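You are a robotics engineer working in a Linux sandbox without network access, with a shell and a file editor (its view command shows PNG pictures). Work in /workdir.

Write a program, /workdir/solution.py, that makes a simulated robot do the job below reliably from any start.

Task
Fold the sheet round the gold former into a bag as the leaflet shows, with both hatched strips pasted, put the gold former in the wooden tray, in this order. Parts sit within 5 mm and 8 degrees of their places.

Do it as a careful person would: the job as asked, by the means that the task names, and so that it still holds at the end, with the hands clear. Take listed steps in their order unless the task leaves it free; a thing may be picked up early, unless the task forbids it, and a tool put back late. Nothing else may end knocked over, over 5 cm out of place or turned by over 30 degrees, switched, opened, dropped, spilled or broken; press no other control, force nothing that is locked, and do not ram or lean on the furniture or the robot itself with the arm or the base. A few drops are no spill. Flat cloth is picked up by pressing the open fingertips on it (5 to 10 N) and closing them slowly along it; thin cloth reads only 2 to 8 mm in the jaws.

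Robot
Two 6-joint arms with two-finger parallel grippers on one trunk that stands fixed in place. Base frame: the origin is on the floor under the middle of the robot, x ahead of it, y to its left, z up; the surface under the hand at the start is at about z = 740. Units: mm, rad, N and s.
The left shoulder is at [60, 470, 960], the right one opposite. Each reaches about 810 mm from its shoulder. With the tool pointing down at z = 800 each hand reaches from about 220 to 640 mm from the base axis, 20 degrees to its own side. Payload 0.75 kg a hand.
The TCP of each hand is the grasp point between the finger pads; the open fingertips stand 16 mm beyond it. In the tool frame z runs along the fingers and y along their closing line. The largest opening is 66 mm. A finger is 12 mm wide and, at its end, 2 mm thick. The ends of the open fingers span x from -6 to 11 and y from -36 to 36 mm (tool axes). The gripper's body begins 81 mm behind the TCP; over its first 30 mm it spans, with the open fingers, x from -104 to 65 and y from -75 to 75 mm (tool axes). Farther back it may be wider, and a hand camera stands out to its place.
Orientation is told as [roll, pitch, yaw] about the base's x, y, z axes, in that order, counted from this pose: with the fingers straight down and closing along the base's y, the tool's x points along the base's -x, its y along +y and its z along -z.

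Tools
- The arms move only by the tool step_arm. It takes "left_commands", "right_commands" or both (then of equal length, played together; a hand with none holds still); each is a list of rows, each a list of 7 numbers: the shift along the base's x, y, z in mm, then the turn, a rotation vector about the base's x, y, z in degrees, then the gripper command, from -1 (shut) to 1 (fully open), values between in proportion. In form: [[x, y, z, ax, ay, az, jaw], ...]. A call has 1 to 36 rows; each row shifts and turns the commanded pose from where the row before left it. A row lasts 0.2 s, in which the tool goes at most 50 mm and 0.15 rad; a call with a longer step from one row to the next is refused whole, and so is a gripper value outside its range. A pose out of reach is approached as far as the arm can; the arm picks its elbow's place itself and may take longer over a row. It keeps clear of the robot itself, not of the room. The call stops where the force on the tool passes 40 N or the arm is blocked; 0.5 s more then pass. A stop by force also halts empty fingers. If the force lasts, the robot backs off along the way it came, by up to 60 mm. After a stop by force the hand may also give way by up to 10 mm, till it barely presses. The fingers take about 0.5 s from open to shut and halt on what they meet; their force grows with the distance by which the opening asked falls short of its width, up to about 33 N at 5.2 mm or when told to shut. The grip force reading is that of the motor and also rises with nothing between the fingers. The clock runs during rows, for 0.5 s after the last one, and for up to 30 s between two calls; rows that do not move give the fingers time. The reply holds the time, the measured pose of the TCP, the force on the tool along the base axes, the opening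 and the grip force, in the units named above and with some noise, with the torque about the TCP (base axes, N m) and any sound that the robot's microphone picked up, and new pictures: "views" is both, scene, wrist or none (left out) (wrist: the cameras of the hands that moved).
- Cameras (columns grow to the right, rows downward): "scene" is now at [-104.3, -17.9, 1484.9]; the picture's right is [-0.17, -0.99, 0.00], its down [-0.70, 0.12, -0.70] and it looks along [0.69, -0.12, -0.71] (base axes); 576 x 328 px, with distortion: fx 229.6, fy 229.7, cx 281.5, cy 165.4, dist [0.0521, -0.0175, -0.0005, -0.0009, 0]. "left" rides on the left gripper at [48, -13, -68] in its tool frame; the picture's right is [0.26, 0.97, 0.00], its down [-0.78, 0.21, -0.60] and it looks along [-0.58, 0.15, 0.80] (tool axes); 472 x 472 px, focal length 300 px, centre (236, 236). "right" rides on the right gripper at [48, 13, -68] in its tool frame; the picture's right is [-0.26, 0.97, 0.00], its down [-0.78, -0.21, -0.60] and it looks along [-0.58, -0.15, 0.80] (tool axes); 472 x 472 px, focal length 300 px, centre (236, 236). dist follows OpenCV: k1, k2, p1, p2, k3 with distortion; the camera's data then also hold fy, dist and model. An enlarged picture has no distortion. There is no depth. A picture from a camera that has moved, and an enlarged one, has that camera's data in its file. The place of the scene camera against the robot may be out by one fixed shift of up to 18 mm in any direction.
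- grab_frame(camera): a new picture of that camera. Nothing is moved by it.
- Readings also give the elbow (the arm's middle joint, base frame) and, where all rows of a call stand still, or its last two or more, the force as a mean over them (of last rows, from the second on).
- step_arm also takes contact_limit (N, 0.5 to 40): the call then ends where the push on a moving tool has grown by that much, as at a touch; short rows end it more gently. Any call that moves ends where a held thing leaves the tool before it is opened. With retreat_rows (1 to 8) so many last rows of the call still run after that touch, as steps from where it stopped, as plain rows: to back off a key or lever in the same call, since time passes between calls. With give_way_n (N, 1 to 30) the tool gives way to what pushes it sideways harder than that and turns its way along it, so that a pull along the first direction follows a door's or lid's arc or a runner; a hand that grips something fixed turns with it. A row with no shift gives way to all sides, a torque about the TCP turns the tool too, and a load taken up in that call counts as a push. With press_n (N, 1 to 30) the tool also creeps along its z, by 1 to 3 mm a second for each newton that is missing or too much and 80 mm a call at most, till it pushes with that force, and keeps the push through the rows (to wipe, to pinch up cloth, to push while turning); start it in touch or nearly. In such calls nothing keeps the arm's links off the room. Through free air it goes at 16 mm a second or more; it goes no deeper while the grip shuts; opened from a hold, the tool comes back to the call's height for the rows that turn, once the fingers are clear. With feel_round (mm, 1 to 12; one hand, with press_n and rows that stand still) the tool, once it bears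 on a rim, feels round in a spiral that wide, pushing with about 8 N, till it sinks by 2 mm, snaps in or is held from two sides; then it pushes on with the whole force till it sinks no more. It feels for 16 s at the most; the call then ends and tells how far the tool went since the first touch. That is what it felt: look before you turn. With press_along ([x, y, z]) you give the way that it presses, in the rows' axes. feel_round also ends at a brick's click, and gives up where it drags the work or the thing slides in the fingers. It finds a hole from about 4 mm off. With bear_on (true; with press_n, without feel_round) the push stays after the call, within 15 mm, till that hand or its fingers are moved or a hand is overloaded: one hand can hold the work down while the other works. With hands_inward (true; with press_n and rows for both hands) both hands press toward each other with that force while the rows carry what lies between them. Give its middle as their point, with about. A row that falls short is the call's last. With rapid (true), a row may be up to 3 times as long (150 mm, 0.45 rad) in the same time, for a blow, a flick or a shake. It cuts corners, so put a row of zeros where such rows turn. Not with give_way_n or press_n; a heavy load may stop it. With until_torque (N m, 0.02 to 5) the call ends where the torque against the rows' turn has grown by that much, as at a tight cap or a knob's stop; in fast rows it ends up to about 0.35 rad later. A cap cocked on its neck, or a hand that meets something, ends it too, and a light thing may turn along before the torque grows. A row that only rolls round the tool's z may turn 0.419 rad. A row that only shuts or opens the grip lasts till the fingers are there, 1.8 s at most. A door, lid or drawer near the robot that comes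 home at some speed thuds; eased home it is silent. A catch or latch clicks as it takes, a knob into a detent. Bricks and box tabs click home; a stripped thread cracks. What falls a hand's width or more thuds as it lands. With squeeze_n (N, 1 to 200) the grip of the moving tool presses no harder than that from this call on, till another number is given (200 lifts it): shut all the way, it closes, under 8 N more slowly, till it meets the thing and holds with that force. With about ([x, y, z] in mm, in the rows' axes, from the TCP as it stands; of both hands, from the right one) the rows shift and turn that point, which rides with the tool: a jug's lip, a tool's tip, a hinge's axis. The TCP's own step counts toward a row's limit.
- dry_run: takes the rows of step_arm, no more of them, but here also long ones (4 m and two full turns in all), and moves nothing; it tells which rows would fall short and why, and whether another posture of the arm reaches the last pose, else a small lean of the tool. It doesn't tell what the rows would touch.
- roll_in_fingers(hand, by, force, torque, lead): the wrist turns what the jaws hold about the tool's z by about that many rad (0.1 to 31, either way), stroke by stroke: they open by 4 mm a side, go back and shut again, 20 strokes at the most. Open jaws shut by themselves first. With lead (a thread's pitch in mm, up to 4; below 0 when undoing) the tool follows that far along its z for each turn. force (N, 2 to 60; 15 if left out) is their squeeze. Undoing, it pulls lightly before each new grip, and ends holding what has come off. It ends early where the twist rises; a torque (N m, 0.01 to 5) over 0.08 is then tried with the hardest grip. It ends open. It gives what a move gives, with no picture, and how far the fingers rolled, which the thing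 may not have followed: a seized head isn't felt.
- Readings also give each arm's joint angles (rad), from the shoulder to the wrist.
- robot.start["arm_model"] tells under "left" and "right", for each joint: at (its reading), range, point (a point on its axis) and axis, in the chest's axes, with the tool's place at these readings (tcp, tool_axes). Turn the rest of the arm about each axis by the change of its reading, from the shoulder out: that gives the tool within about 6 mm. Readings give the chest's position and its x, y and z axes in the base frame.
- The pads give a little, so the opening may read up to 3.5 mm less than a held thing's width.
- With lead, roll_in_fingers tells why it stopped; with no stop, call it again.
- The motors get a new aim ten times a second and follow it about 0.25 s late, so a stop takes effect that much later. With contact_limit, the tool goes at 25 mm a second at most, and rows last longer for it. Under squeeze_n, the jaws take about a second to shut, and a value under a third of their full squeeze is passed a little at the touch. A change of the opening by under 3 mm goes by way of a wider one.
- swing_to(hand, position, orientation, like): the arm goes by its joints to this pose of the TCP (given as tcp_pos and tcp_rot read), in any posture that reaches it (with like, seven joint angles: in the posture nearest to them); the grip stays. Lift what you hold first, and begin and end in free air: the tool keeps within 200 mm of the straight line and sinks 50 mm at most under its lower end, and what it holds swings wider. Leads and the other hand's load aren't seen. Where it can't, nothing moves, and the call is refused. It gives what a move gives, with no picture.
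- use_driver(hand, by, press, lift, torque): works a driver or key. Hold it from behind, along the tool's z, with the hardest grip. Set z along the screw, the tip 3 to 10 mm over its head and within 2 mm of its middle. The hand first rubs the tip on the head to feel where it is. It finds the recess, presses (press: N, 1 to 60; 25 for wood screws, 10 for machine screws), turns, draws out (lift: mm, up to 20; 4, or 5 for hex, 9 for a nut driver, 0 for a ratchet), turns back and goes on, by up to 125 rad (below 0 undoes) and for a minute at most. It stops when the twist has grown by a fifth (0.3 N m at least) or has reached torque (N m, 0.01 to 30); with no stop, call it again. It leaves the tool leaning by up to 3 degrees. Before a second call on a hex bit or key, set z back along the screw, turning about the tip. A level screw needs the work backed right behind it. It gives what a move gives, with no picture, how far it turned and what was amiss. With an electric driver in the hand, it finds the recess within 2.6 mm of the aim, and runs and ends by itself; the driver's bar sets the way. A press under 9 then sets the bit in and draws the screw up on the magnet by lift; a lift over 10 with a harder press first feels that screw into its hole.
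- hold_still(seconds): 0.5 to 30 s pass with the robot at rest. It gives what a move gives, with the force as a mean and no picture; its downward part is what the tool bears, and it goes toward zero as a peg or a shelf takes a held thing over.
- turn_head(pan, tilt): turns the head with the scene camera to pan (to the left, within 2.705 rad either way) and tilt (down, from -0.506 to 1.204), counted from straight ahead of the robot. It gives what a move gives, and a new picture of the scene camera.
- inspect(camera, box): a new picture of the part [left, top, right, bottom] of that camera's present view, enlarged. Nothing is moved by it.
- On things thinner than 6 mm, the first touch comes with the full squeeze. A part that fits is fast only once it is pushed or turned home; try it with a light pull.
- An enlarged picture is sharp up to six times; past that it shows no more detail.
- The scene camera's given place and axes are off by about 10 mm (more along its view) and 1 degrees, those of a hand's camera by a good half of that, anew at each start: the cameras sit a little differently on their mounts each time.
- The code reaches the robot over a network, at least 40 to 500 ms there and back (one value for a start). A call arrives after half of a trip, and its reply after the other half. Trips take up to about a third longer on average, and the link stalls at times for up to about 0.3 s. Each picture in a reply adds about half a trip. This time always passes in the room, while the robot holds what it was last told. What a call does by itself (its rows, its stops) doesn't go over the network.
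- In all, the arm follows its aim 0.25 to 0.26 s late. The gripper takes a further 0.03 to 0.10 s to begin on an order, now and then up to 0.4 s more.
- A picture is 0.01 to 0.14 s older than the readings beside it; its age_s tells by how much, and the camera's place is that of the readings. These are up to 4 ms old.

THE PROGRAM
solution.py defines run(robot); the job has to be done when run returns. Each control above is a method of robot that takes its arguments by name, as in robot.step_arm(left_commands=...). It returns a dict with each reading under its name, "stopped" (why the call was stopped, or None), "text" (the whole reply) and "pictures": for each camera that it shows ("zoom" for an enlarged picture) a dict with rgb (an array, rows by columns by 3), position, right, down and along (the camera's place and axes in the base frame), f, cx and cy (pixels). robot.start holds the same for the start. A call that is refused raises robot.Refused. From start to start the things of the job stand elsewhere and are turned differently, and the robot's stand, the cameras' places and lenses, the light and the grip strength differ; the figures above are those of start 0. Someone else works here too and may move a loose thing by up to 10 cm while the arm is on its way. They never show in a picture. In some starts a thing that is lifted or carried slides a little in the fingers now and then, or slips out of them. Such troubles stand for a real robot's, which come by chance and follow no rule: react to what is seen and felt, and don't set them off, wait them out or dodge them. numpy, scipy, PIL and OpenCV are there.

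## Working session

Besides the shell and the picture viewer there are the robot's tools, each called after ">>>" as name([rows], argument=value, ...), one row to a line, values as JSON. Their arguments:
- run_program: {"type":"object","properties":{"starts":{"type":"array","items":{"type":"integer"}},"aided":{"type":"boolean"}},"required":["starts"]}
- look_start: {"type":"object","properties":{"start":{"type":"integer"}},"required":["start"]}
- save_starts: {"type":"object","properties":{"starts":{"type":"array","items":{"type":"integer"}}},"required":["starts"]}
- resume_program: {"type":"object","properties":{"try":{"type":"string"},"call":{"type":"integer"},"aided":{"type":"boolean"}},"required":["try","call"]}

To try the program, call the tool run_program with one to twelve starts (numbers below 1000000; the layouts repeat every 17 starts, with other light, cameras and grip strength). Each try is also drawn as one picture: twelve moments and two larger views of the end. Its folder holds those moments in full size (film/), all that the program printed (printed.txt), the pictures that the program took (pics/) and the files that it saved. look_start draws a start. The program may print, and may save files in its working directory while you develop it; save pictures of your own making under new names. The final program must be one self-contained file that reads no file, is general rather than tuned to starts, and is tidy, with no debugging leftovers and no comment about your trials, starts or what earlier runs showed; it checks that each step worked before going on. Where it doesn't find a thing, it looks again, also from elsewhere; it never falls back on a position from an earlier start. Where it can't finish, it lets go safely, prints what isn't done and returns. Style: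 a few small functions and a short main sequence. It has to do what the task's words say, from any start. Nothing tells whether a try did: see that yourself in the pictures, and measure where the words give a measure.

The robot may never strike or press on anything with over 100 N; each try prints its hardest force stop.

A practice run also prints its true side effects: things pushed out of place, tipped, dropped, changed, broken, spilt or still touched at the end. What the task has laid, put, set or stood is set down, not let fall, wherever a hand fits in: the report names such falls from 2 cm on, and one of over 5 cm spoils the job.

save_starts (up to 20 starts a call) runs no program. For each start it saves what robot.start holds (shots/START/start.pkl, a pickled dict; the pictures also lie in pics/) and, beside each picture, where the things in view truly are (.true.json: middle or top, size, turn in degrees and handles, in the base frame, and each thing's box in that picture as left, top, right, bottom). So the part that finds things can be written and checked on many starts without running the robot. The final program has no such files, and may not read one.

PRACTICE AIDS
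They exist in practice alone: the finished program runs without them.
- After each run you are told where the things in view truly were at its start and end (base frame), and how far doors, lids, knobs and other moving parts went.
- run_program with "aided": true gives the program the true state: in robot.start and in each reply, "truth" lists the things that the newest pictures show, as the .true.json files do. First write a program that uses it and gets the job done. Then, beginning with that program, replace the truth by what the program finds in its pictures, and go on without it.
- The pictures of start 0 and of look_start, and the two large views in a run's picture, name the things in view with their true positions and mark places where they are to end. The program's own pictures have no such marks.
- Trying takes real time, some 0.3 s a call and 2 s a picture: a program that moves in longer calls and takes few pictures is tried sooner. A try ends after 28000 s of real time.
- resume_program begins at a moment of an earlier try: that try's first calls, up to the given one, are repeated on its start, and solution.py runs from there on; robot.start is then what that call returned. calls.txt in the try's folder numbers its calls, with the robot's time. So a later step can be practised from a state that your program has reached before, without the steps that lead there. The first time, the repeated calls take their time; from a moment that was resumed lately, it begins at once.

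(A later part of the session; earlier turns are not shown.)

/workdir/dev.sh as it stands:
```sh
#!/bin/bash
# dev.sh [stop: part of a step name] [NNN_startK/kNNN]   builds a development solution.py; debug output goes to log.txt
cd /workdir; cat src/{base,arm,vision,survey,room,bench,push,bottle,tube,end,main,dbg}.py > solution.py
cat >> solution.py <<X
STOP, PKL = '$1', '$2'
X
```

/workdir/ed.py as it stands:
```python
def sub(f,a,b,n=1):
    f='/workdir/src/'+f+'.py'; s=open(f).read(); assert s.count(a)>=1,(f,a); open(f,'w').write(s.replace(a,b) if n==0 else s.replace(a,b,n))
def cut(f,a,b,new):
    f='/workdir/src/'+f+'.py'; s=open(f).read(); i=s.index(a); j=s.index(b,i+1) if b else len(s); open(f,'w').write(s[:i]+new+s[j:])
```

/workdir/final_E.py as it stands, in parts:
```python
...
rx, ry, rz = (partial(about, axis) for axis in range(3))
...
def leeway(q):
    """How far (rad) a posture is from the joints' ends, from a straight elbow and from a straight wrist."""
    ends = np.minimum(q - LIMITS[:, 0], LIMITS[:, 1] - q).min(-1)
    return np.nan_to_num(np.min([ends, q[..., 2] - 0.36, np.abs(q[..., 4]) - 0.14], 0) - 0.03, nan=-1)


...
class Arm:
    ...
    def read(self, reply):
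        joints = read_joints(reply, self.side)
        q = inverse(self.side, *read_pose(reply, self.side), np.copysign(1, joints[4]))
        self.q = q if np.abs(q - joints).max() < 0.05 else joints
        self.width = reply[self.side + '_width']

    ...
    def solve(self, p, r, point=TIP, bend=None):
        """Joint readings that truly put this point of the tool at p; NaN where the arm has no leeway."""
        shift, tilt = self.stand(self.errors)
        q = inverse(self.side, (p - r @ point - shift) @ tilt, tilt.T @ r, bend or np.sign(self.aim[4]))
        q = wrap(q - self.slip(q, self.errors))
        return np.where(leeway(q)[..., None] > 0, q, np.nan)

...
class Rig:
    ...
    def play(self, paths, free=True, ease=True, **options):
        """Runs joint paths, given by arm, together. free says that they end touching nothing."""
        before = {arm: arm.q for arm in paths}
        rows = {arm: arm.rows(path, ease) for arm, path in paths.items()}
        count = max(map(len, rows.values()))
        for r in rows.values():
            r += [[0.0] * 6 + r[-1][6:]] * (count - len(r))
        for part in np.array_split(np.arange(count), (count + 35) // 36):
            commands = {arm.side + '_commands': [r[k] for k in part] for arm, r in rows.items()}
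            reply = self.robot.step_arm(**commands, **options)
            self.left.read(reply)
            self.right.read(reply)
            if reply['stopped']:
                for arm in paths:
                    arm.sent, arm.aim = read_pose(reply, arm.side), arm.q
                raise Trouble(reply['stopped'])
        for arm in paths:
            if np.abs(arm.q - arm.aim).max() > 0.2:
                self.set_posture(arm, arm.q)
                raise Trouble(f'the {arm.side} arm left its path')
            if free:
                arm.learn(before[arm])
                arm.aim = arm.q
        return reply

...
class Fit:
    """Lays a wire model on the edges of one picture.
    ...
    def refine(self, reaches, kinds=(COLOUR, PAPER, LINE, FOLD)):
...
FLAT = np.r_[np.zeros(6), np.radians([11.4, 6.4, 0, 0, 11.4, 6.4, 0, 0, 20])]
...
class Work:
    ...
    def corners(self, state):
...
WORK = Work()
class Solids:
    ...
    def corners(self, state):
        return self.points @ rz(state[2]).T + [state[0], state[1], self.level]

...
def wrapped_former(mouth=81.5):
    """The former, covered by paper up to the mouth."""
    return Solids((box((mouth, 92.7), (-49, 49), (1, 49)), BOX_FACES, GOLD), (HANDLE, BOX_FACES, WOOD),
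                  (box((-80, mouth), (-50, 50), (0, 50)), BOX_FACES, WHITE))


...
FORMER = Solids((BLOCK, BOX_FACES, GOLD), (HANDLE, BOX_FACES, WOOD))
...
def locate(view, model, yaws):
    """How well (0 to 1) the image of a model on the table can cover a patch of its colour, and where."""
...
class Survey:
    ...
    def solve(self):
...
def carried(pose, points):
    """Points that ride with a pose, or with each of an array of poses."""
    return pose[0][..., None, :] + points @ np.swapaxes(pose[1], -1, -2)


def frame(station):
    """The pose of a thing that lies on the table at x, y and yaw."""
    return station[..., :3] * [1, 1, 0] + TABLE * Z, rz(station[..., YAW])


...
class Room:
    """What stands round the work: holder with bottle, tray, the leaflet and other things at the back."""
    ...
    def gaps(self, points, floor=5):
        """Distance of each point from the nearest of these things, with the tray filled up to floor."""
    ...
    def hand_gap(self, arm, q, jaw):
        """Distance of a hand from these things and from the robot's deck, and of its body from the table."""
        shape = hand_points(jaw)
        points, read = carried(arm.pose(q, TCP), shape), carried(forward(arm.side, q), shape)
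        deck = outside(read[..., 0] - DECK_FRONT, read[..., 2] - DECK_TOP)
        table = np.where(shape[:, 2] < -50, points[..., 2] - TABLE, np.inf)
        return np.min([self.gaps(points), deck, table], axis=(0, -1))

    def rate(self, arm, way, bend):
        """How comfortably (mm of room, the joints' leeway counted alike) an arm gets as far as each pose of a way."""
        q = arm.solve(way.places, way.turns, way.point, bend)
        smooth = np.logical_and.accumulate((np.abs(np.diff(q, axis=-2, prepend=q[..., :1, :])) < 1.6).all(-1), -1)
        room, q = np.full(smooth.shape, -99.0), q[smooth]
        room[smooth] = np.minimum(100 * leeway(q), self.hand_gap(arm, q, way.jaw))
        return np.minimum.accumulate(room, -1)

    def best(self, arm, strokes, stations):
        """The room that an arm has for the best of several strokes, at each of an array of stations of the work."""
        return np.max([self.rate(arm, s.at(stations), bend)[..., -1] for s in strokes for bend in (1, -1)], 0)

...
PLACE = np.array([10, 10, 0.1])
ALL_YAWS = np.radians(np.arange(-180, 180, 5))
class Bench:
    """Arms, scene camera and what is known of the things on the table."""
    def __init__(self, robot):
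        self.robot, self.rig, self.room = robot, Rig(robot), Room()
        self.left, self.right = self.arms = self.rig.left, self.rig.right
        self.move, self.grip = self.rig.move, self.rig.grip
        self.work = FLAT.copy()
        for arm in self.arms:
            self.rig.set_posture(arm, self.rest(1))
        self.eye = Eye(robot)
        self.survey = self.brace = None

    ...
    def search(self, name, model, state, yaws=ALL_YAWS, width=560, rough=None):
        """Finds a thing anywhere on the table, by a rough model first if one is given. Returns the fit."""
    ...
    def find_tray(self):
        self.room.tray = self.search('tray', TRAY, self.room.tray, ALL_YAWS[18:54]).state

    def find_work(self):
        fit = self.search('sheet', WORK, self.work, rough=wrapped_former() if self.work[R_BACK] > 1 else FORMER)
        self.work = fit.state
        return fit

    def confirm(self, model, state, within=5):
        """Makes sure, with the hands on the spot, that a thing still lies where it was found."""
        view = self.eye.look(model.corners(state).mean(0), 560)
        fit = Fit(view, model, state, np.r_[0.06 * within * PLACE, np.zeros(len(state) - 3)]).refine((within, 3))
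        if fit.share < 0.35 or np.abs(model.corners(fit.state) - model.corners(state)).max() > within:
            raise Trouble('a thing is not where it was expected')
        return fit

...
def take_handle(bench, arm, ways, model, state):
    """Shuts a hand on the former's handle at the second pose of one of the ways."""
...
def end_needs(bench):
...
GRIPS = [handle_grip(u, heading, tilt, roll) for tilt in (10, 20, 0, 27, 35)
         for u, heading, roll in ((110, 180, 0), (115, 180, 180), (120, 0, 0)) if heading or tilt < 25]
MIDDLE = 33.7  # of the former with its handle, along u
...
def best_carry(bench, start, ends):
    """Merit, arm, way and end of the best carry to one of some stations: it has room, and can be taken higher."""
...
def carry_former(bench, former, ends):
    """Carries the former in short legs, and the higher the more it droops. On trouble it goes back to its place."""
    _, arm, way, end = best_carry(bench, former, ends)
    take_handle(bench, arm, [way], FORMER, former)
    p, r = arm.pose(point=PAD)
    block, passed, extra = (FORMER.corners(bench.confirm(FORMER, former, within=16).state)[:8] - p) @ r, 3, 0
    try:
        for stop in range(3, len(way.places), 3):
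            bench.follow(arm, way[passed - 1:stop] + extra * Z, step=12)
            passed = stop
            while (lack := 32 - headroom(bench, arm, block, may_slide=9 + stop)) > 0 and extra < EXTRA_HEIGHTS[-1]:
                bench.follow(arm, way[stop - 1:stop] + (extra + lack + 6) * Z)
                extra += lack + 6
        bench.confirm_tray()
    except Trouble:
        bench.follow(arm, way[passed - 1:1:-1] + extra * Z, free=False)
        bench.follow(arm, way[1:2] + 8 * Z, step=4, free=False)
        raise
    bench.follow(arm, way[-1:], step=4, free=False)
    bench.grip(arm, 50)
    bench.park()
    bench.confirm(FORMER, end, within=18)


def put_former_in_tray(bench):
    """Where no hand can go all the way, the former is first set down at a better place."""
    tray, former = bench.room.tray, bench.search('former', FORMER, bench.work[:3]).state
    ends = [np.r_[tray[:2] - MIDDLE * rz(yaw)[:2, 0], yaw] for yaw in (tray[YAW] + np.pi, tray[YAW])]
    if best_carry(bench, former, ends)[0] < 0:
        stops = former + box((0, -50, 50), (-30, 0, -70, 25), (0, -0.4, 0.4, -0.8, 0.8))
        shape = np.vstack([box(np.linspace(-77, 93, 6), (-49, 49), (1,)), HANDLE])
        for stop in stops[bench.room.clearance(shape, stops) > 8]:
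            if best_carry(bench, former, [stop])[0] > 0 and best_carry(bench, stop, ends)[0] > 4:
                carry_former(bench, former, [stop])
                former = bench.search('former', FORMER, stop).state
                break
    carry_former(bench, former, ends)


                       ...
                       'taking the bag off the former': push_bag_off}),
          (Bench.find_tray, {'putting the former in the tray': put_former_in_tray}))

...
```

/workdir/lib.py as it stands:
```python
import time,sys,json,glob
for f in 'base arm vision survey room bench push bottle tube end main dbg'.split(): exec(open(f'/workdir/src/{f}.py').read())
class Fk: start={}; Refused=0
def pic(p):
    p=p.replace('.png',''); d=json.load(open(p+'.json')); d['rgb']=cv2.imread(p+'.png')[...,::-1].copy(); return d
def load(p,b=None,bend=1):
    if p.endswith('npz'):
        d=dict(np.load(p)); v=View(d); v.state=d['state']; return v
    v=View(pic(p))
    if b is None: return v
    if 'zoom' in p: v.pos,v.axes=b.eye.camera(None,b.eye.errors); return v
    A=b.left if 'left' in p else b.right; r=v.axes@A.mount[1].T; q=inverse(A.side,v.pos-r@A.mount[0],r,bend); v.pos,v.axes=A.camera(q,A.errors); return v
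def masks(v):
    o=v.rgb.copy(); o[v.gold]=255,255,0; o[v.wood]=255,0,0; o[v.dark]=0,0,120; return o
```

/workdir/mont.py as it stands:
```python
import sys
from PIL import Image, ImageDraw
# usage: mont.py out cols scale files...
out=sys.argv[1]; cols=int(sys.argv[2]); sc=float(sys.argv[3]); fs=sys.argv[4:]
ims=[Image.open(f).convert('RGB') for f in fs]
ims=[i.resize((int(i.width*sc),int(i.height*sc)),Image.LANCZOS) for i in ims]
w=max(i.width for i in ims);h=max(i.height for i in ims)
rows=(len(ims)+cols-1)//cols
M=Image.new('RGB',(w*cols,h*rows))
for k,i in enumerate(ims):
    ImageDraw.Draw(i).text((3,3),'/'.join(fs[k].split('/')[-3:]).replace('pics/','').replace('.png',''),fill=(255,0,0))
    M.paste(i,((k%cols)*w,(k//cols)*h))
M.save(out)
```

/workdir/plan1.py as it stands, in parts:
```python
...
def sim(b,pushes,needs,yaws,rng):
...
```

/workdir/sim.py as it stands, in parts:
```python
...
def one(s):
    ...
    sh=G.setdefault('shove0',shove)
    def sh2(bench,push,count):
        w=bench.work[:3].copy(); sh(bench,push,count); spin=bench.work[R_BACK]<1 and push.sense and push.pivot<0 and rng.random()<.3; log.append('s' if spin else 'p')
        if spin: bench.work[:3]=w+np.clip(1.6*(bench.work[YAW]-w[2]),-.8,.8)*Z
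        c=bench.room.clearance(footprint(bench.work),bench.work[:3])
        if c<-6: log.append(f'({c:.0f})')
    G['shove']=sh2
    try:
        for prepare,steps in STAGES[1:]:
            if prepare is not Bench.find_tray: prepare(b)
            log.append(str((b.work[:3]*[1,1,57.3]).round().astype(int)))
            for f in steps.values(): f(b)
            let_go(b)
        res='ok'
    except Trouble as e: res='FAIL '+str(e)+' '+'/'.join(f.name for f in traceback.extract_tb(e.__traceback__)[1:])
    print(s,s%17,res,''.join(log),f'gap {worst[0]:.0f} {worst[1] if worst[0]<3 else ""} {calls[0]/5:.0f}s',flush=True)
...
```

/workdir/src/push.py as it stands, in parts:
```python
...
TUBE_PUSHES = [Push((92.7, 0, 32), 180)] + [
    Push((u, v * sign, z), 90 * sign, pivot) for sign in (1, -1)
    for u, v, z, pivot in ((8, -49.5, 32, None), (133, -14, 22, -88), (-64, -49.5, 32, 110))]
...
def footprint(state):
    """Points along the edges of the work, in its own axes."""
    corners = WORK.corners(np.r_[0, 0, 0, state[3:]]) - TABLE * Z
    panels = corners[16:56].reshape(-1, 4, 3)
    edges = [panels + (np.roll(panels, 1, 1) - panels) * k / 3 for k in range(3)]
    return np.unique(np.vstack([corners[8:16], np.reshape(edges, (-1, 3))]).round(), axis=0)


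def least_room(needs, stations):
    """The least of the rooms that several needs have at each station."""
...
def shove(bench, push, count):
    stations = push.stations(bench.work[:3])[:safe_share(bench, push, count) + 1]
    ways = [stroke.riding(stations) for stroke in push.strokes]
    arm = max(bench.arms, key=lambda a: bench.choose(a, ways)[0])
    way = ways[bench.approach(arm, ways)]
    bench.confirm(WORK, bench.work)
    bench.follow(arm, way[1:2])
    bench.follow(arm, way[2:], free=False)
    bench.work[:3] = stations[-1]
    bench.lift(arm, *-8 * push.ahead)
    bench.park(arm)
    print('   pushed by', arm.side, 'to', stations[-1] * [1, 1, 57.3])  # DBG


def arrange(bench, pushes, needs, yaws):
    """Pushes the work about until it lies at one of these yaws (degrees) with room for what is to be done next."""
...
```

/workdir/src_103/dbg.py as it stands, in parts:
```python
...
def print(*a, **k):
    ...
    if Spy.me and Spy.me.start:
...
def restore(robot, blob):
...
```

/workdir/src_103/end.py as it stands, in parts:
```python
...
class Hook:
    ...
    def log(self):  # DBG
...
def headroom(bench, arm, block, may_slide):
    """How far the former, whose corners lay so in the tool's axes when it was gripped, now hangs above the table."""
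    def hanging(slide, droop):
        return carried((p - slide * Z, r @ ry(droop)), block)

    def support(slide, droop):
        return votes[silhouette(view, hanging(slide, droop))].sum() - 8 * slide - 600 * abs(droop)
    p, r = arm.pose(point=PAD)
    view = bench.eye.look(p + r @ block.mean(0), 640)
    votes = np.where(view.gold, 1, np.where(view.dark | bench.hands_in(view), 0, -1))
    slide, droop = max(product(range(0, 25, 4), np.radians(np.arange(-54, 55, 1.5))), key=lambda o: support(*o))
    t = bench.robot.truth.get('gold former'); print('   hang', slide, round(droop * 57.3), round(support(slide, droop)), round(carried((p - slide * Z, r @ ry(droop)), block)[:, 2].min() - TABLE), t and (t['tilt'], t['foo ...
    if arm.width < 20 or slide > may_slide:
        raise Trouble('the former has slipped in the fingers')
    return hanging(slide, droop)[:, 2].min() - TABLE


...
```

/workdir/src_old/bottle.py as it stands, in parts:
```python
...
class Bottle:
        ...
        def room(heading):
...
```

```bash
cd /workdir; tail -48 runs/104_start245/calls.txt | tr '\n' ';' | sed 's/step_arm/sa/g'; P=runs/104_start245/pics; echo; ls $P/*.png | tail -24 | xargs -n1 basename | tr '\n' ' '; python mont.py /tmp/m.png 5 0.55 $(ls $P/*.png | tail -20)
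```

```text
318 782.2 s sa;319 783.8 s sa;320 785.8 s sa;321 793.2 s sa;322 793.5 s inspect;323 794.0 s inspect;324 794.4 s inspect;325 794.9 s inspect;326 802.9 s sa;327 803.2 s inspect;328 804.9 s sa;329 806.4 s sa;330 813.0 s sa;331 813.2 s inspect;332 813.7 s inspect;333 814.2 s inspect;334 814.7 s inspect;335 820.6 s sa;336 825.1 s sa;337 825.4 s inspect;338 828.1 s sa;339 829.6 s sa;340 831.4 s sa;341 833.4 s sa;342 833.6 s inspect;343 835.8 s sa;344 836.0 s inspect;345 838.0 s sa;346 838.2 s inspect;347 840.1 s sa;348 842.4 s sa;349 845.6 s sa;350 847.1 s sa;351 848.7 s sa;352 850.6 s sa;353 858.8 s sa;354 859.0 s inspect;355 859.5 s inspect;356 859.9 s inspect;357 860.4 s inspect;358 864.8 s sa;359 866.3 s sa;360 866.6 s inspect;361 867.0 s inspect;362 867.4 s inspect;363 868.0 s inspect;364 872.2 s sa;365 873.7 s sa;
310_zoom.png 326_zoom.png 361_zoom.png 366_zoom.png 367_zoom.png 368_zoom.png 369_zoom.png 371_zoom.png 375_zoom.png 376_zoom.png 377_zoom.png 379_zoom.png 382_zoom.png 387_zoom.png 389_zoom.png 391_zoom.png 400_zoom.png 401_zoom.png 402_zoom.png 403_zoom.png 406_zoom.png 407_zoom.png 408_zoom.png 409_zoom.png 
```

View /tmp/m.png

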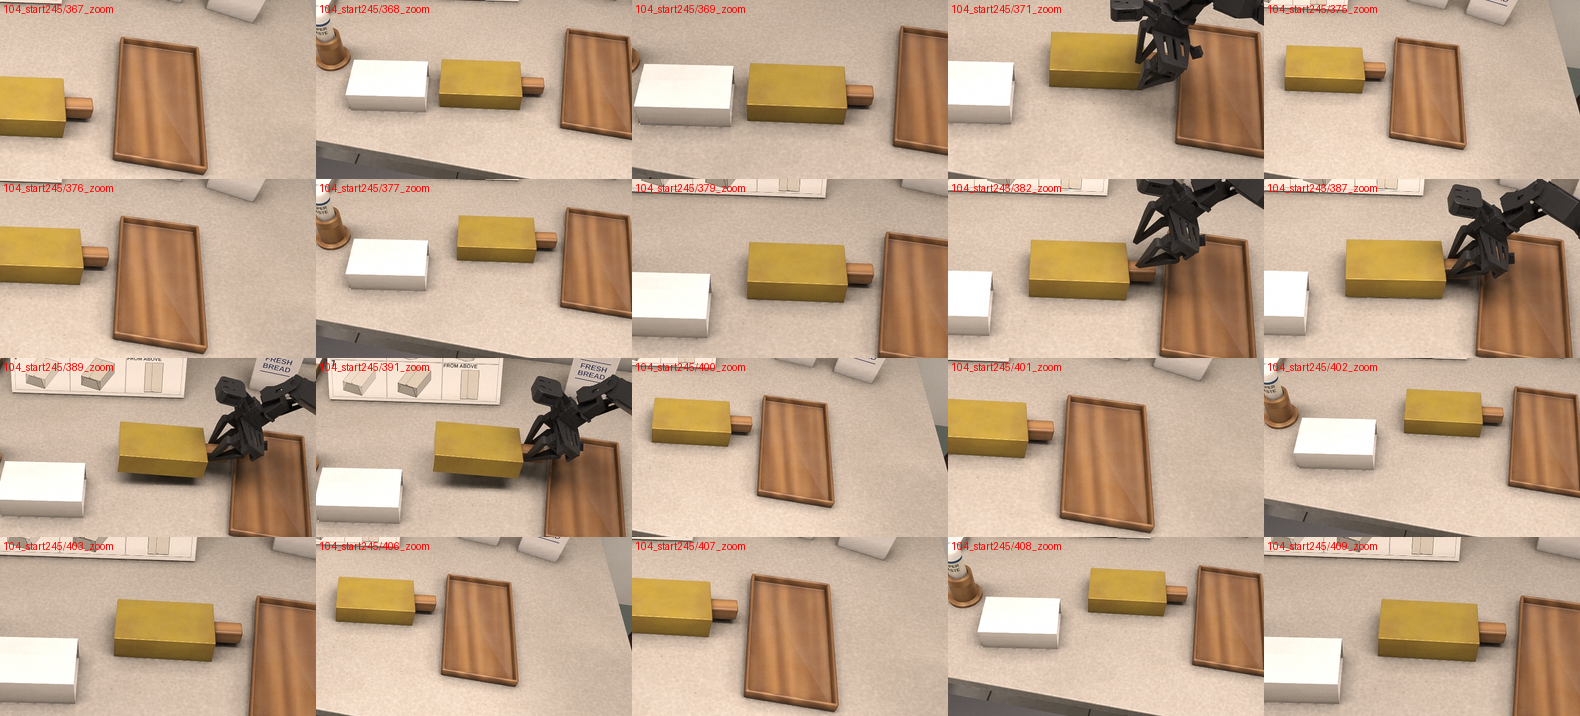

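```bash
cd /workdir && cat > e_.py <<'E'
from ed import *
sub('end',"""    take_handle(bench, arm, [way], FORMER, former)
""","""    print('   carry', _, arm.side, former * [1, 1, 57.3], end * [1, 1, 57.3], bench.room.rate(arm, way, 1), '\\n', np.degrees(arm.solve(way.places, way.turns, way.point, 1)).T)  # DBG
    take_handle(bench, arm, [way], FORMER, former)
""")
sub('end',"t['foot_top_z'][0] - 740), p)","t['foot_top_z'][0] - 740), p, np.degrees(arm.q), arm.force)")
E
python e_.py; rm e_.py; ./dev.sh
```

```text
(no output)
```

>>> run_program(starts=[245], aided=true)

```text
start 245: the program ran to its end; ended at 880 s after 378 calls; force stops 0; side effects: none; picture: runs/105_start245/film.png
truly, at the start (base frame, mm): white scored sheet middle [419.0, 119.0, 740.0], turned -147.0 degrees; gold former middle [437.0, 91.0, 765.0], turned -147.0 degrees; tray top [532.0, -175.0, 745.0], turned -90.0 degrees; white scored sheet right back flap middle [310.0, 49.0, 760.0], turned to 6.4 degrees (shut 90.0, open 0.0); white scored sheet right side flap middle [356.0, 78.0, 746.0], turned to 11.4 degrees (shut 90.0, open 0.0); white scored sheet right point flap middle [260.0, 132.0, 759.0], turned to -0.0 degrees (shut 90.0, open 0.0); wooden tray middle [532.0, -175.0, 750.0], turned -90.0 degrees; white scored sheet right tuck flap middle [306.0, 157.0, 746.0], turned to -0.0 degrees (shut 90.0, open 0.0); white scored sheet bottom flap middle [364.0, 206.0, 748.0], turned to 19.9 degrees (shut 90.0, open 0.0); white scored sheet left tuck flap middle [432.0, 237.0, 745.0], turned to -0.0 degrees (shut 90.0, open 0.0); white scored sheet left side flap middle [482.0, 158.0, 745.0], turned to 11.4 degrees (shut 90.0, open 0.0); white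 scored sheet left point flap middle [474.0, 268.0, 759.0], turned to -0.0 degrees (shut 90.0, open 0.0); white scored sheet left back flap middle [527.0, 187.0, 760.0], turned to 6.4 degrees (shut 90.0, open 0.0); paste bottle middle [480.0, 430.0, 821.0], turned -90.0 degrees
truly, at the end (base frame, mm): white scored sheet middle [380.0, 245.0, 740.0], turned -167.0 degrees; gold former middle [533.0, -174.0, 769.0], turned 90.0 degrees; tray top [532.0, -175.0, 745.0], turned -90.0 degrees; paste bottle middle [480.0, 431.0, 821.0], turned -88.0 degrees; white scored sheet left point flap middle [382.0, 328.0, 774.0], turned to 88.7 degrees (shut 90.0, open 0.0); white scored sheet right point flap middle [342.0, 319.0, 776.0], turned to 88.6 degrees (shut 90.0, open 0.0); white scored sheet left tuck flap middle [398.0, 330.0, 765.0], turned to 88.6 degrees (shut 90.0, open 0.0); white scored sheet bottom flap middle [362.0, 325.0, 763.0], turned to 88.7 degrees (shut 90.0, open 0.0); white scored sheet right tuck flap middle [327.0, 314.0, 766.0], turned to 88.6 degrees (shut 90.0, open 0.0); white scored sheet left back flap middle [399.0, 248.0, 790.0], turned to 89.4 degrees (shut 90.0, open 0.0); white scored sheet right back flap middle [362.0, 240.0, 792.0], turned to 89.8 degrees (shut 90.0, open 0.0); white scored sheet left side flap middle [429.0, 255.0, 766.0], turned to 91.4 degrees (shut 90.0, open 0.0); white scored sheet right side flap middle [332.0, 233.0, 766.0], turned to 90.3 degrees (shut 90.0, open 0.0)
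truly, parts that move: white scored sheet right back flap turns from 90 (shut) to 0 (open) degrees: 6.4 at the start, 5.3 to 90.1 on the way, 89.8 at the end; white scored sheet right side flap turns from 90 (shut) to 0 (open) degrees: 11.4 at the start, 9.5 to 90.3 on the way, 90.3 at the end; white scored sheet right point flap turns from 90 (shut) to 0 (open) degrees: -0 at the start, -0 to 90.6 on the way, 88.6 at the end; white scored sheet right tuck flap turns from 90 (shut) to 0 (open) degrees: -0 at the start, -0 to 89.9 on the way, 88.6 at the end; white scored sheet bottom flap turns from 90 (shut) to 0 (open) degrees: 19.9 at the start, 16.5 to 88.7 on the way, 88.7 at the end; white scored sheet left tuck flap turns from 90 (shut) to 0 (open) degrees: -0 at the start, -0 to 89.9 on the way, 88.6 at the end; white scored sheet left side flap turns from 90 (shut) to 0 (open) degrees: 11.4 at the start, 11.4 to 91.7 on the way, 91.4 at the end; white scored sheet left point flap turns from 90 (shut) to 0 (open) degrees: -0 at the start, -0 to 90.6 on the way, 88.7 at the end
The bag is done
```

```bash
cd /workdir; tail -28 runs/105_start245/log.txt | cut -c1-230; ls runs/105_start245/*.pkl; cat > /tmp/a.py <<'E'
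exec(open('lib.py').read())
k=sorted(glob.glob('runs/105_start245/k*.pkl'))[-2]; b=restore(Fk,k)
print(b.room.back,b.room.tray)
for n in (369,379,403):
    v=load(f'runs/104_start245/pics/{n}_zoom.png',b); s,g=locate(v,FORMER,ALL_YAWS); f=Fit(v,FORMER,g,PLACE).refine((16,8,5,3)).state
    tray=b.room.tray; ends=[np.r_[tray[:2] - MIDDLE * rz(yaw)[:2, 0], yaw] for yaw in (tray[YAW] + np.pi, tray[YAW])]
    m,arm,way,end=best_carry(b,f,ends)
    print(n,f*[1,1,57.3],m,arm.side,end*[1,1,57.3]); q=arm.solve(way.places,way.turns,way.point,1)
    print(way.places.T.round(),'\n',np.degrees(q).T.round(),'\n',100*leeway(q),'\n',b.room.hand_gap(arm,q,55))
E
python /tmp/a.py
```

```text
    -95 [-105.7  -16.    44.1] [-2.4 -1.3] [ 1.6 -0.5  3. ] [-7.1 14.  -3.7] [433.3  63.  -78.6]
off t=798 91 89 90 90 89 89 89 89 89 | sheet [-183.1   -5.6    0. ] 1 t0 | former [-0.1  2.   0. ] -0 t0 tip [-94.7  -7.9  65.4] F [-2.5 -1.2 -0.9] [  4.4 -10.9   1.3] (333)
   mouth -77
== taking the bag off the former t=806 91 89 90 90 89 89 89 89 89 | sheet [-183.1   -5.6    0. ] 1 t0 | former [-1.   2.2  0. ] -0 t0   (336)
   search tray 0.97 [ 530.2 -176.4    0. ] fit 1.0 106 [ 530.  -175.4    0.2]
== find_tray t=820 91 89 90 90 89 89 89 89 89 | sheet [-183.1   -5.6    0. ] 1 t0 | former [-0.1  2.  -1. ] -0 t0   (344)
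   search former 0.92 [421.8  65.3 -75. ] fit 1.0 105 [424.3  66.9 -77.6]
   carry 6.5 right [424.3  66.9 -77.6] [ 563.7 -175.3  180.2] [29.6 22.6 22.6 22.6 22.6 22.6 22.6 22.6 22.6 22.6 22.6 22.6 22.6 22.6 22.6 22.6 22.6 22.6 22.6 22.6 22.6 15.5] 
 [[ 43.8  43.8  42.3  41.1  39.9  38.8  37.7  36.7  35.8  35.   34.3  33.8  33.5  33.5  33.8  34.3  35.1  36.1  37.3  38.5  39.5  38.1]
 [ 51.3  55.3  50.4  49.4  48.2  46.8  45.3  43.8  42.1  40.3  38.6  36.9  35.2  33.6  32.2  31.1  30.3  29.9  30.2  31.   32.6  37.6]
 [ 55.   56.4  59.9  62.   64.3  66.9  69.8  72.9  76.2  79.5  82.9  86.2  89.4  92.4  95.   97.1  98.6  99.2  98.8  97.2  94.3  91. ]
 [ 11.9  12.3  17.4  17.6  17.8  18.   18.1  18.1  18.   17.9  17.5  16.8  15.8  14.2  12.    8.9   5.    0.5  -4.1  -8.3 -11.4  -6.1]
 [ 68.7  63.3  62.7  62.   61.   59.6  58.   56.1  54.   51.7  49.3  46.8  44.2  41.7  39.4  37.6  36.4  36.1  37.   39.2  42.7  44.2]
 [-53.7 -54.6 -58.2 -59.4 -60.  -59.9 -59.2 -57.8 -55.6 -52.7 -48.8 -44.  -38.  -30.6 -21.8 -11.4   0.7  14.2  28.5  42.9  56.8  51.8]]
   confirm 1.0 97 [0.2 0.3 0. ]
   confirm 0.99 94 [-0.3  0.4 -0.7]
   hang 4 0 13968 30 (5, 29.0) [445.4 -42.7 799.1] [ 42.5  50.4  60.2  17.2  63.  -58.2] [-7.8 -8.  -2.8]
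   hang 0 2 13876 42 (5, 38.0) [447.  -43.3 807.7] [ 42.3  49.8  59.7  17.2  64.  -57.9] [-8.3 -6.6 -3.2]
   hang 0 2 13797 40 (5, 35.0) [461.2 -76.9 805.6] [ 38.8  46.7  66.2  17.6  60.5 -59.2] [-1.2 -0.2 -3.8]
   hang 4 0 14204 41 (5, 39.0) [ 466.9 -112.8  809.6] [ 35.8  41.4  75.6  17.6  55.  -55. ] [ 5.7  4.6 -2.8]
   hang 4 -2 14431 42 (5, 40.0) [ 463.1 -147.   810.4] [ 33.7  36.   85.9  16.7  48.2 -43.9] [ 0.3  0.7 -3.7]
   hang 0 2 14107 44 (5, 38.0) [ 455.5 -171.1  808.8] [ 33.7  31.3  94.9  11.8  40.2 -21.7] [ 0.8  0.6 -3.6]
   hang 0 2 11377 45 (5, 40.0) [ 447.1 -181.1  809.9] [36.1 28.9 99.1  0.6 37.2 14.2] [ 3.3  3.8 -3.8]
   hang 0 2 3583 45 (5, 40.0) [ 451.5 -177.5  810.2] [ 39.4  31.3  94.6 -11.3  43.5  56.5] [ 0.5 -0.1 -2.8]
   tray amiss 0.0
   confirm 0.56 50 [ 4.7  0.2 -0.4]
== putting the former in the tray t=874 91 89 90 90 89 89 89 89 89 | sheet [-183.1   -5.6    0. ] 1 t0 | former [225.3  53.7   4. ] 78 t0   (375)
The bag is done
runs/105_start245/k009.pkl
runs/105_start245/k038.pkl
runs/105_start245/k066.pkl
runs/105_start245/k126.pkl
runs/105_start245/k137.pkl
runs/105_start245/k153.pkl
runs/105_start245/k186.pkl
runs/105_start245/k229.pkl
runs/105_start245/k285.pkl
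runs/105_start245/k337.pkl
runs/105_start245/k345.pkl
runs/105_start245/k376.pkl
592.3942300057123 [ 530.  -175.4    0. ]
369 [448.4  86.  -80.9] 6.5 right [ 563.7 -175.3  180.2]
[[ 466.  466.  466.  470.  473.  475.  476.  477.  477.  476.  474.  471.  468.  465.  461.  457.  454.  451.  450.  451.  454.  454.]
 [ -23.  -23.  -23.  -35.  -48.  -61.  -74.  -87. -100. -112. -124. -135. -145. -154. -162. -168. -173. -176. -177. -177. -176. -176.]
 [ 820.  774.  808.  808.  808.  808.  808.  808.  808.  808.  808.  808.  808.  808.  808.  808.  808.  808.  808.  808.  808.  778.]] 
 [[ 41.  41.  40.  39.  37.  36.  35.  34.  33.  33.  32.  32.  32.  32.  33.  34.  35.  37.  39.  41.  42.  41.]
 [ 53.  57.  53.  51.  50.  48.  46.  44.  42.  40.  38.  36.  34.  32.  30.  29.  28.  28.  28.  29.  30.  35.]
 [ 53.  54.  58.  61.  64.  67.  71.  75.  79.  83.  87.  91.  95.  98. 101. 104. 106. 107. 106. 105. 101.  98.]
 [ 22.  22.  28.  28.  29.  29.  30.  30.  31.  31.  31.  31.  30.  28.  24.  17.   7.  -6. -17. -25. -29. -21.]
 [ 64.  59.  58.  58.  56.  55.  53.  50.  48.  44.  41.  38.  34.  30.  26.  23.  21.  21.  24.  28.  34.  34.]
 [-57. -59. -63. -64. -65. -66. -66. -65. -64. -62. -59. -55. -49. -42. -31. -18.   1.  22.  43.  60.  74.  67.]] 
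 [26.4 19.1 27.4 29.7 32.3 35.2 38.5 41.9 45.4 49.1 52.7 48.6 42.1 35.4 29.1 23.7 20.4 20.3 24.2 31.7 41.9 42.3] 
 [80.6 52.4 72.3 62.6 54.2 44.9 36.8 31.2 29.3 29.6 32.5 36.7 39.6 43.1 44.3 44.3 44.3 44.3 44.3 44.3 44.3 14.5]
379 [526.6  63.8 -81. ] 1.019498022121514 right [ 563.7 -175.3  180.2]
[[ 544.  544.  544.  521.  509.  500.  492.  486.  480.  475.  471.  468.  464.  462.  460.  458.  456.  455.  454.  454.  454.  454.]
 [ -45.  -45.  -45.  -56.  -65.  -73.  -81.  -88.  -95. -102. -108. -115. -122. -128. -135. -141. -148. -155. -162. -169. -176. -176.]
 [ 820.  774.  808.  818.  829.  838.  847.  854.  860.  864.  867.  868.  867.  864.  860.  854.  847.  838.  829.  818.  808.  778.]] 
 [[ 31.  31.  29.  32.  33.  35.  36.  37.  39.  40.  41.  42.  43.  44.  45.  45.  46.  46.  46.  47.  47.  45.]
 [ 64.  68.  64.  48.  42.  38.  34.  31.  29.  27.  26.  25.  24.  24.  24.  24.  25.  26.  27.  29.  30.  34.]
 [ 37.  37.  41.  70.  80.  87.  92.  95.  98. 100. 102. 104. 105. 106. 107. 108. 108. 109. 109. 109. 109. 107.]
 [ 38.  39.  44.  49.  50.  49.  45.  37.  25.   9.  -8. -24. -36. -45. -51. -56. -60. -63. -65. -67. -68. -61.]
 [ 68.  65.  65.  43.  33.  27.  21.  17.  14.  13.  13.  13.  15.  17.  19.  21.  23.  25.  27.  29.  30.  28.]
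 [-71. -73. -77. -72. -66. -59. -50. -38. -21.  -1.  21.  40.  56.  68.  78.  86.  94. 100. 106. 111. 115. 108.]] 
 [ 7.8  0.   7.7 34.8 41.3 29.7 20.5 13.3  8.2  5.3  4.9  6.5  9.3 12.8 16.5 20.1 23.7 27.  30.2 33.2 36.  31.2] 
 [14.4  0.6 10.7 56.2 57.7 61.9 68.3 75.3 81.4 86.8 89.9 90.  88.6 85.7 81.3 75.6 69.1 62.5 56.4 51.9 44.3 14.2]
403 [542.3  68.1 -82.4] -99.0 right [ 563.7 -175.3  180.2]
[[ 557.  557.  557.  556.  553.  551.  547.  542.  537.  531.  524.  516.  508.  500.  491.  482.  474.  467.  460.  456.  454.  454.]
 [ -41.  -41.  -41.  -53.  -64.  -76.  -88. -100. -112. -123. -133. -143. -153. -161. -167. -173. -176. -178. -179. -178. -176. -176.]
 [ 820.  774.  808.  808.  808.  808.  808.  808.  808.  808.  808.  808.  808.  808.  808.  808.  808.  808.  808.  808.  808.  778.]] 
 [[ nan  nan  nan  nan  nan  nan  33.  32.  32.  31.  31.  31.  31.  31.  32.  33.  34.  35.  37.  38.  39.  38.]
 [ nan  nan  nan  nan  nan  nan  62.  58.  54.  51.  47.  44.  42.  39.  37.  35.  33.  32.  32.  32.  33.  38.]
 [ nan  nan  nan  nan  nan  nan  36.  45.  53.  60.  66.  72.  77.  82.  86.  90.  93.  95.  96.  96.  94.  91.]
 [ nan  nan  nan  nan  nan  nan  16.  16.  16.  16.  16.  15.  14.  13.  11.   8.   5.   0.  -4.  -8. -11.  -6.]
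 [ nan  nan  nan  nan  nan  nan  74.  69.  65.  61.  57.  53.  50.  46.  43.  41.  39.  38.  38.  40.  43.  44.]
 [ nan  nan  nan  nan  nan  nan -55. -54. -52. -49. -46. -41. -35. -28. -20. -10.   2.  15.  29.  43.  57.  52.]] 
 [-100.  -100.  -100.  -100.  -100.  -100.    10.3   18.2   24.9   30.9   36.5   41.7   46.5   50.9   54.8   54.4   51.2   49.6   50.1   52.7   57.5   53.5] 
 [ nan  nan  nan  nan  nan  nan 28.9 30.  31.3 33.9 36.1 39.6 43.5 45.  45.  45.  45.  45.  45.  45.  45.  15.5]
```

```bash
cd /workdir && grep -n "find_work\|room.back" src/*.py | grep -v dbg; cat > e_.py <<'E'
from ed import *
sub('bench',"        self.work = FLAT.copy()\n","        self.model, self.work = WORK, FLAT.copy()\n")
cut('bench',"    def find_work(self):","    def confirm(",'''    def find_work(self):
        wrapped = self.model is WORK and self.work[R_BACK] > 1
        fit = self.search('work', self.model, self.work, rough=wrapped_former() if wrapped else FORMER)
        self.work = fit.state
        return fit

''')
sub('push',"bench.confirm(WORK, bench.work)","bench.confirm(bench.model, bench.work)")
sub('end','''def put_former_in_tray(bench):''','''def fetch_former(bench):
    """Finds the bare former, and pushes it nearer if the right hand would hardly get at its handle."""
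    room, bench.model = bench.room, FORMER
    bench.find_tray()
    bench.find_work()
    room.back = max(room.back, FORMER.corners(bench.work)[:, X].max())
    need = partial(room.best, bench.right, GRIPS)
    if need(bench.work[None, :3])[0] < 3:
        arrange(bench, TUBE_PUSHES, [need], np.r_[-134:-45:8])


def put_former_in_tray(bench):''')
sub('end',"bench.room.tray, bench.search('former', FORMER, bench.work[:3]).state","bench.room.tray, bench.work[:3]")
sub('main',"(Bench.find_tray, {","(fetch_former, {")
E
python e_.py; rm e_.py
python - <<'E'
s=open('/workdir/sim.py').read()
i=s.index("    try:\n        for prepare"); j=s.index("        res='ok'")
new='''    b.work[6:]=np.pi/2; b.model=WORK
    st=rng.uniform([330,60,-1.95],[455,200,-1.2],(400,3)); r=least_room(end_needs(b),st); st=st[r>=min(10,r.max())][0]; st[:2]+=25*rz(st[2])[:2,0]
    for _ in range(99):
        a=rng.uniform(0,6.28); d=rng.uniform(60,100)*np.array([np.cos(a),np.sin(a),0]); loc=d@rz(st[2])
        if loc[0]>-25 and Room.gaps(b.room,carried(frame(st+d),footprint(b.work)),20).min()>(5 if d[0]<50 else -40) and (st+d)[0]>b.room.holder[0]-160: break
    b.work[:3]=st+d; log.append(str((b.work[:3]*[1,1,57.3]).round().astype(int)))
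    log.append(f'r{b.room.best(b.right,GRIPS,b.work[None,:3])[0]:.0f}')
    try:
        fetch_former(b); log.append(str((b.work[:3]*[1,1,57.3]).round().astype(int))); put_former_in_tray(b)
'''
open('/workdir/simf.py','w').write(s[:i]+new+s[j:])
open('/workdir/sim.py','w').write(s.replace("if prepare is not Bench.find_tray: prepare(b)","b.model=WORK; prepare(b)"))
E
export OMP_NUM_THREADS=1; (timeout 170 python simf.py $(seq 100 2 150) > /tmp/v0.txt 2>&1 & timeout 170 python simf.py $(seq 101 2 150) > /tmp/v1.txt 2>&1; wait); sort /tmp/v?.txt | cut -c1-190
```

```text
src/bench.py:138:    def find_work(self):
src/bench.py:186:        view = self.find_work().view
src/main.py:14:    bench.room.back = max(bench.room.back, WORK.corners(bench.work)[:, 0].max())
src/main.py:20:    bench.find_work()
src/main.py:32:        model = bench.find_work().model
src/push.py:129:            bench.find_work()
100 15 ok [271  34 -97]r7[271  39 -96]m6.5 gap 5  33s
101 16 ok [ 329   49 -108]r18[ 326   49 -112]m6.5 gap 16  29s
102 0 ok [412  54 -93]r27[406  54 -93]m6.5 gap 16  32s
103 1 ok [400  71 -94]r3[399  74 -94]m4.0 gap 3 right:put_former_in_tray/carry_former/take_handle/follow/move 31s
104 2 ok [505  21 -69]r-99p[493  17 -83]m6.5 gap 16  53s
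105 3 ok [501 -21 -74]r4[505 -18 -73]m4.0 gap 3 right:put_former_in_tray/carry_former/take_handle/follow/move 33s
106 4 ok [497  66 -74]r-99[498  63 -78]m-0.6 gap -2 right:put_former_in_tray/carry_former/take_handle/follow/move 36s
107 5 ok [453  58 -73]r22[453  55 -73]m6.5 gap 15  35s
108 6 ok [456 119 -86]r22[456 117 -83]m6.0 gap 15  36s
109 7 ok [499 -22 -83]r13[495 -25 -82]m6.5 gap 12  32s
110 8 ok [ 264  111 -111]r-16pppp[ 349   90 -131]m6.5 gap 8  113s
111 9 ok [463  24 -86]r39[464  25 -88]m6.5 gap 16  33s
112 10 FAIL the work cannot be pushed to where the hands can get at it fetch_former/arrange [544  15 -76]r-99 gap 99  0s
113 11 ok [ 416   42 -106]r14[ 418   45 -108]m6.5 gap 12  30s
114 12 ok [489  65 -82]r7[495  63 -85]m6.5 gap 7  35s
115 13 ok [532 153 -92]r-99ppp[ 405  232 -104]m6.5 gap 5  97s
116 14 ok [ 347   89 -100]r41[341  85 -99]m6.5 gap 16  31s
117 15 ok [353  35 -79]r53[351  33 -81]m6.5 gap 16  32s
118 16 ok [464  60 -76]r0ppp[440 131 -85]m6.5 gap 4  98s
119 0 ok [459  11 -86]r5[457  13 -88]m5.4 gap 4  32s
120 1 ok [312  80 -83]r24[312  76 -83]m6.5 gap 16  31s
121 2 ok [380 -30 -98]r47[373 -28 -98]m6.5 gap 16  32s
122 3 ok [439 -20 -94]r5[441 -21 -95]m3.8 gap 2 right:put_former_in_tray/carry_former/take_handle/follow/move 32s
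123 4 FAIL the work cannot be pushed to where the hands can get at it fetch_former/arrange [499  80 -74]r-99 gap 99  0s
124 5 ok [353  30 -99]r30[350  33 -99]m6.5 gap 16  30s
125 6 ok [414  46 -98]r3[412  47 -98]m4.0 gap 2 right:put_former_in_tray/carry_former/take_handle/follow/move 35s
126 7 ok [ 423   98 -104]r39[ 424   99 -106]m6.5 gap 16  33s
127 8 ok [ 282  133 -107]r-6p[309 129 -88]m6.5 gap 16  56s
128 9 ok [ 318   84 -112]r18[ 318   84 -113]m6.5 gap 11  33s
129 10 ok [329  53 -91]r37[331  54 -92]m6.5 gap 16  32s
131 12 ok [ 345   -9 -104]r35[ 344  -10 -104]m6.5 gap 16  31s
133 14 ok [ 446   58 -100]r3[448  52 -99]m4.1 gap 3 right:put_former_in_tray/carry_former/take_handle/follow/move 33s
135 16 ok [268  77 -83]r28[265  73 -81]m6.5 gap 16  31s
137 1 ok [416  20 -89]r13[416  18 -90]m6.5 gap 12  31s
139 3 ok [368  17 -72]r34[369  16 -72]m6.5 gap 16  32s
141 5 ok [447  98 -86]r28[448  99 -86]m6.5 gap 15  35s
143 7 ok [469  96 -76]r12[464  93 -74]m6.5 gap 14  35s
145 9 ok [454  63 -75]r13[457  62 -74]m6.5 gap 9  36s
147 11 ok [ 390   96 -105]r7[ 386   98 -105]m5.8 gap 4  36s
149 13 ok [436 102 -75]r12[436 102 -77]m6.5 gap 11  35s
```

```bash
cd /workdir && python - <<'E'
import json,glob,numpy as np,collections
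L=collections.defaultdict(dict)
for f in glob.glob('shots/*/pics/*.true.json'):
    s=int(f.split('/')[1])%17
    for x in json.load(open(f))['things']:
        if x['name'] in('leaflet','paste bottle'): L[s][x['name']]=x
for s in sorted(L):
    d=L[s]
    if 'leaflet' in d:
        l=d['leaflet']; a=np.radians(l['yaw']); print(s,d['paste bottle']['centre'][0],l['centre'],l['size'],l['yaw'],l['tilt'],round(l['centre'][0]-abs(np.cos(a))*l['size'][0]/2-abs(np.sin(a))*l['size'][1]/2-d['paste bottle']['centre'][0]))
E
python mont.py /tmp/m.png 4 0.62 runs/103_start2{39,40,41,42,43,44}/pics/003_scene.png runs/104_start2{45,46,47,48,49,50}/pics/003_scene.png runs/101_start23{4,5,6,7}/pics/003_scene.png
```

```text
0 430.0 [763.0, 178.0, 873.0] [420.0, 193.0, 265.0] -92.0 0 229
1 430.0 [738.0, 136.0, 873.0] [420.0, 193.0, 265.0] -89.0 0 208
3 480.0 [774.0, 94.0, 873.0] [420.0, 193.0, 265.0] -77.0 0 153
4 430.0 [764.0, 250.0, 873.0] [420.0, 193.0, 265.0] -101.0 0 199
5 380.0 [733.0, 130.0, 873.0] [420.0, 193.0, 265.0] -88.0 0 249
6 330.0 [651.0, 198.0, 873.0] [420.0, 193.0, 265.0] -89.0 0 221
7 480.0 [832.0, 248.0, 873.0] [420.0, 193.0, 265.0] -81.0 0 224
8 380.0 [687.0, 233.0, 873.0] [420.0, 193.0, 265.0] -95.0 0 193
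9 380.0 [648.0, 83.0, 873.0] [420.0, 193.0, 265.0] -95.0 0 154
10 480.0 [773.0, 94.0, 873.0] [420.0, 193.0, 265.0] -103.0 0 152
11 380.0 [725.0, 116.0, 873.0] [420.0, 193.0, 265.0] -92.0 0 241
12 430.0 [756.0, 195.0, 873.0] [420.0, 193.0, 265.0] -100.0 0 194
13 380.0 [728.0, 348.0, 873.0] [420.0, 193.0, 265.0] -88.0 0 244
14 380.0 [701.0, 257.0, 873.0] [420.0, 193.0, 265.0] -77.0 0 180
15 430.0 [760.0, 63.0, 873.0] [420.0, 193.0, 265.0] -90.0 0 234
16 380.0 [675.0, 254.0, 873.0] [420.0, 193.0, 265.0] -85.0 0 181
```

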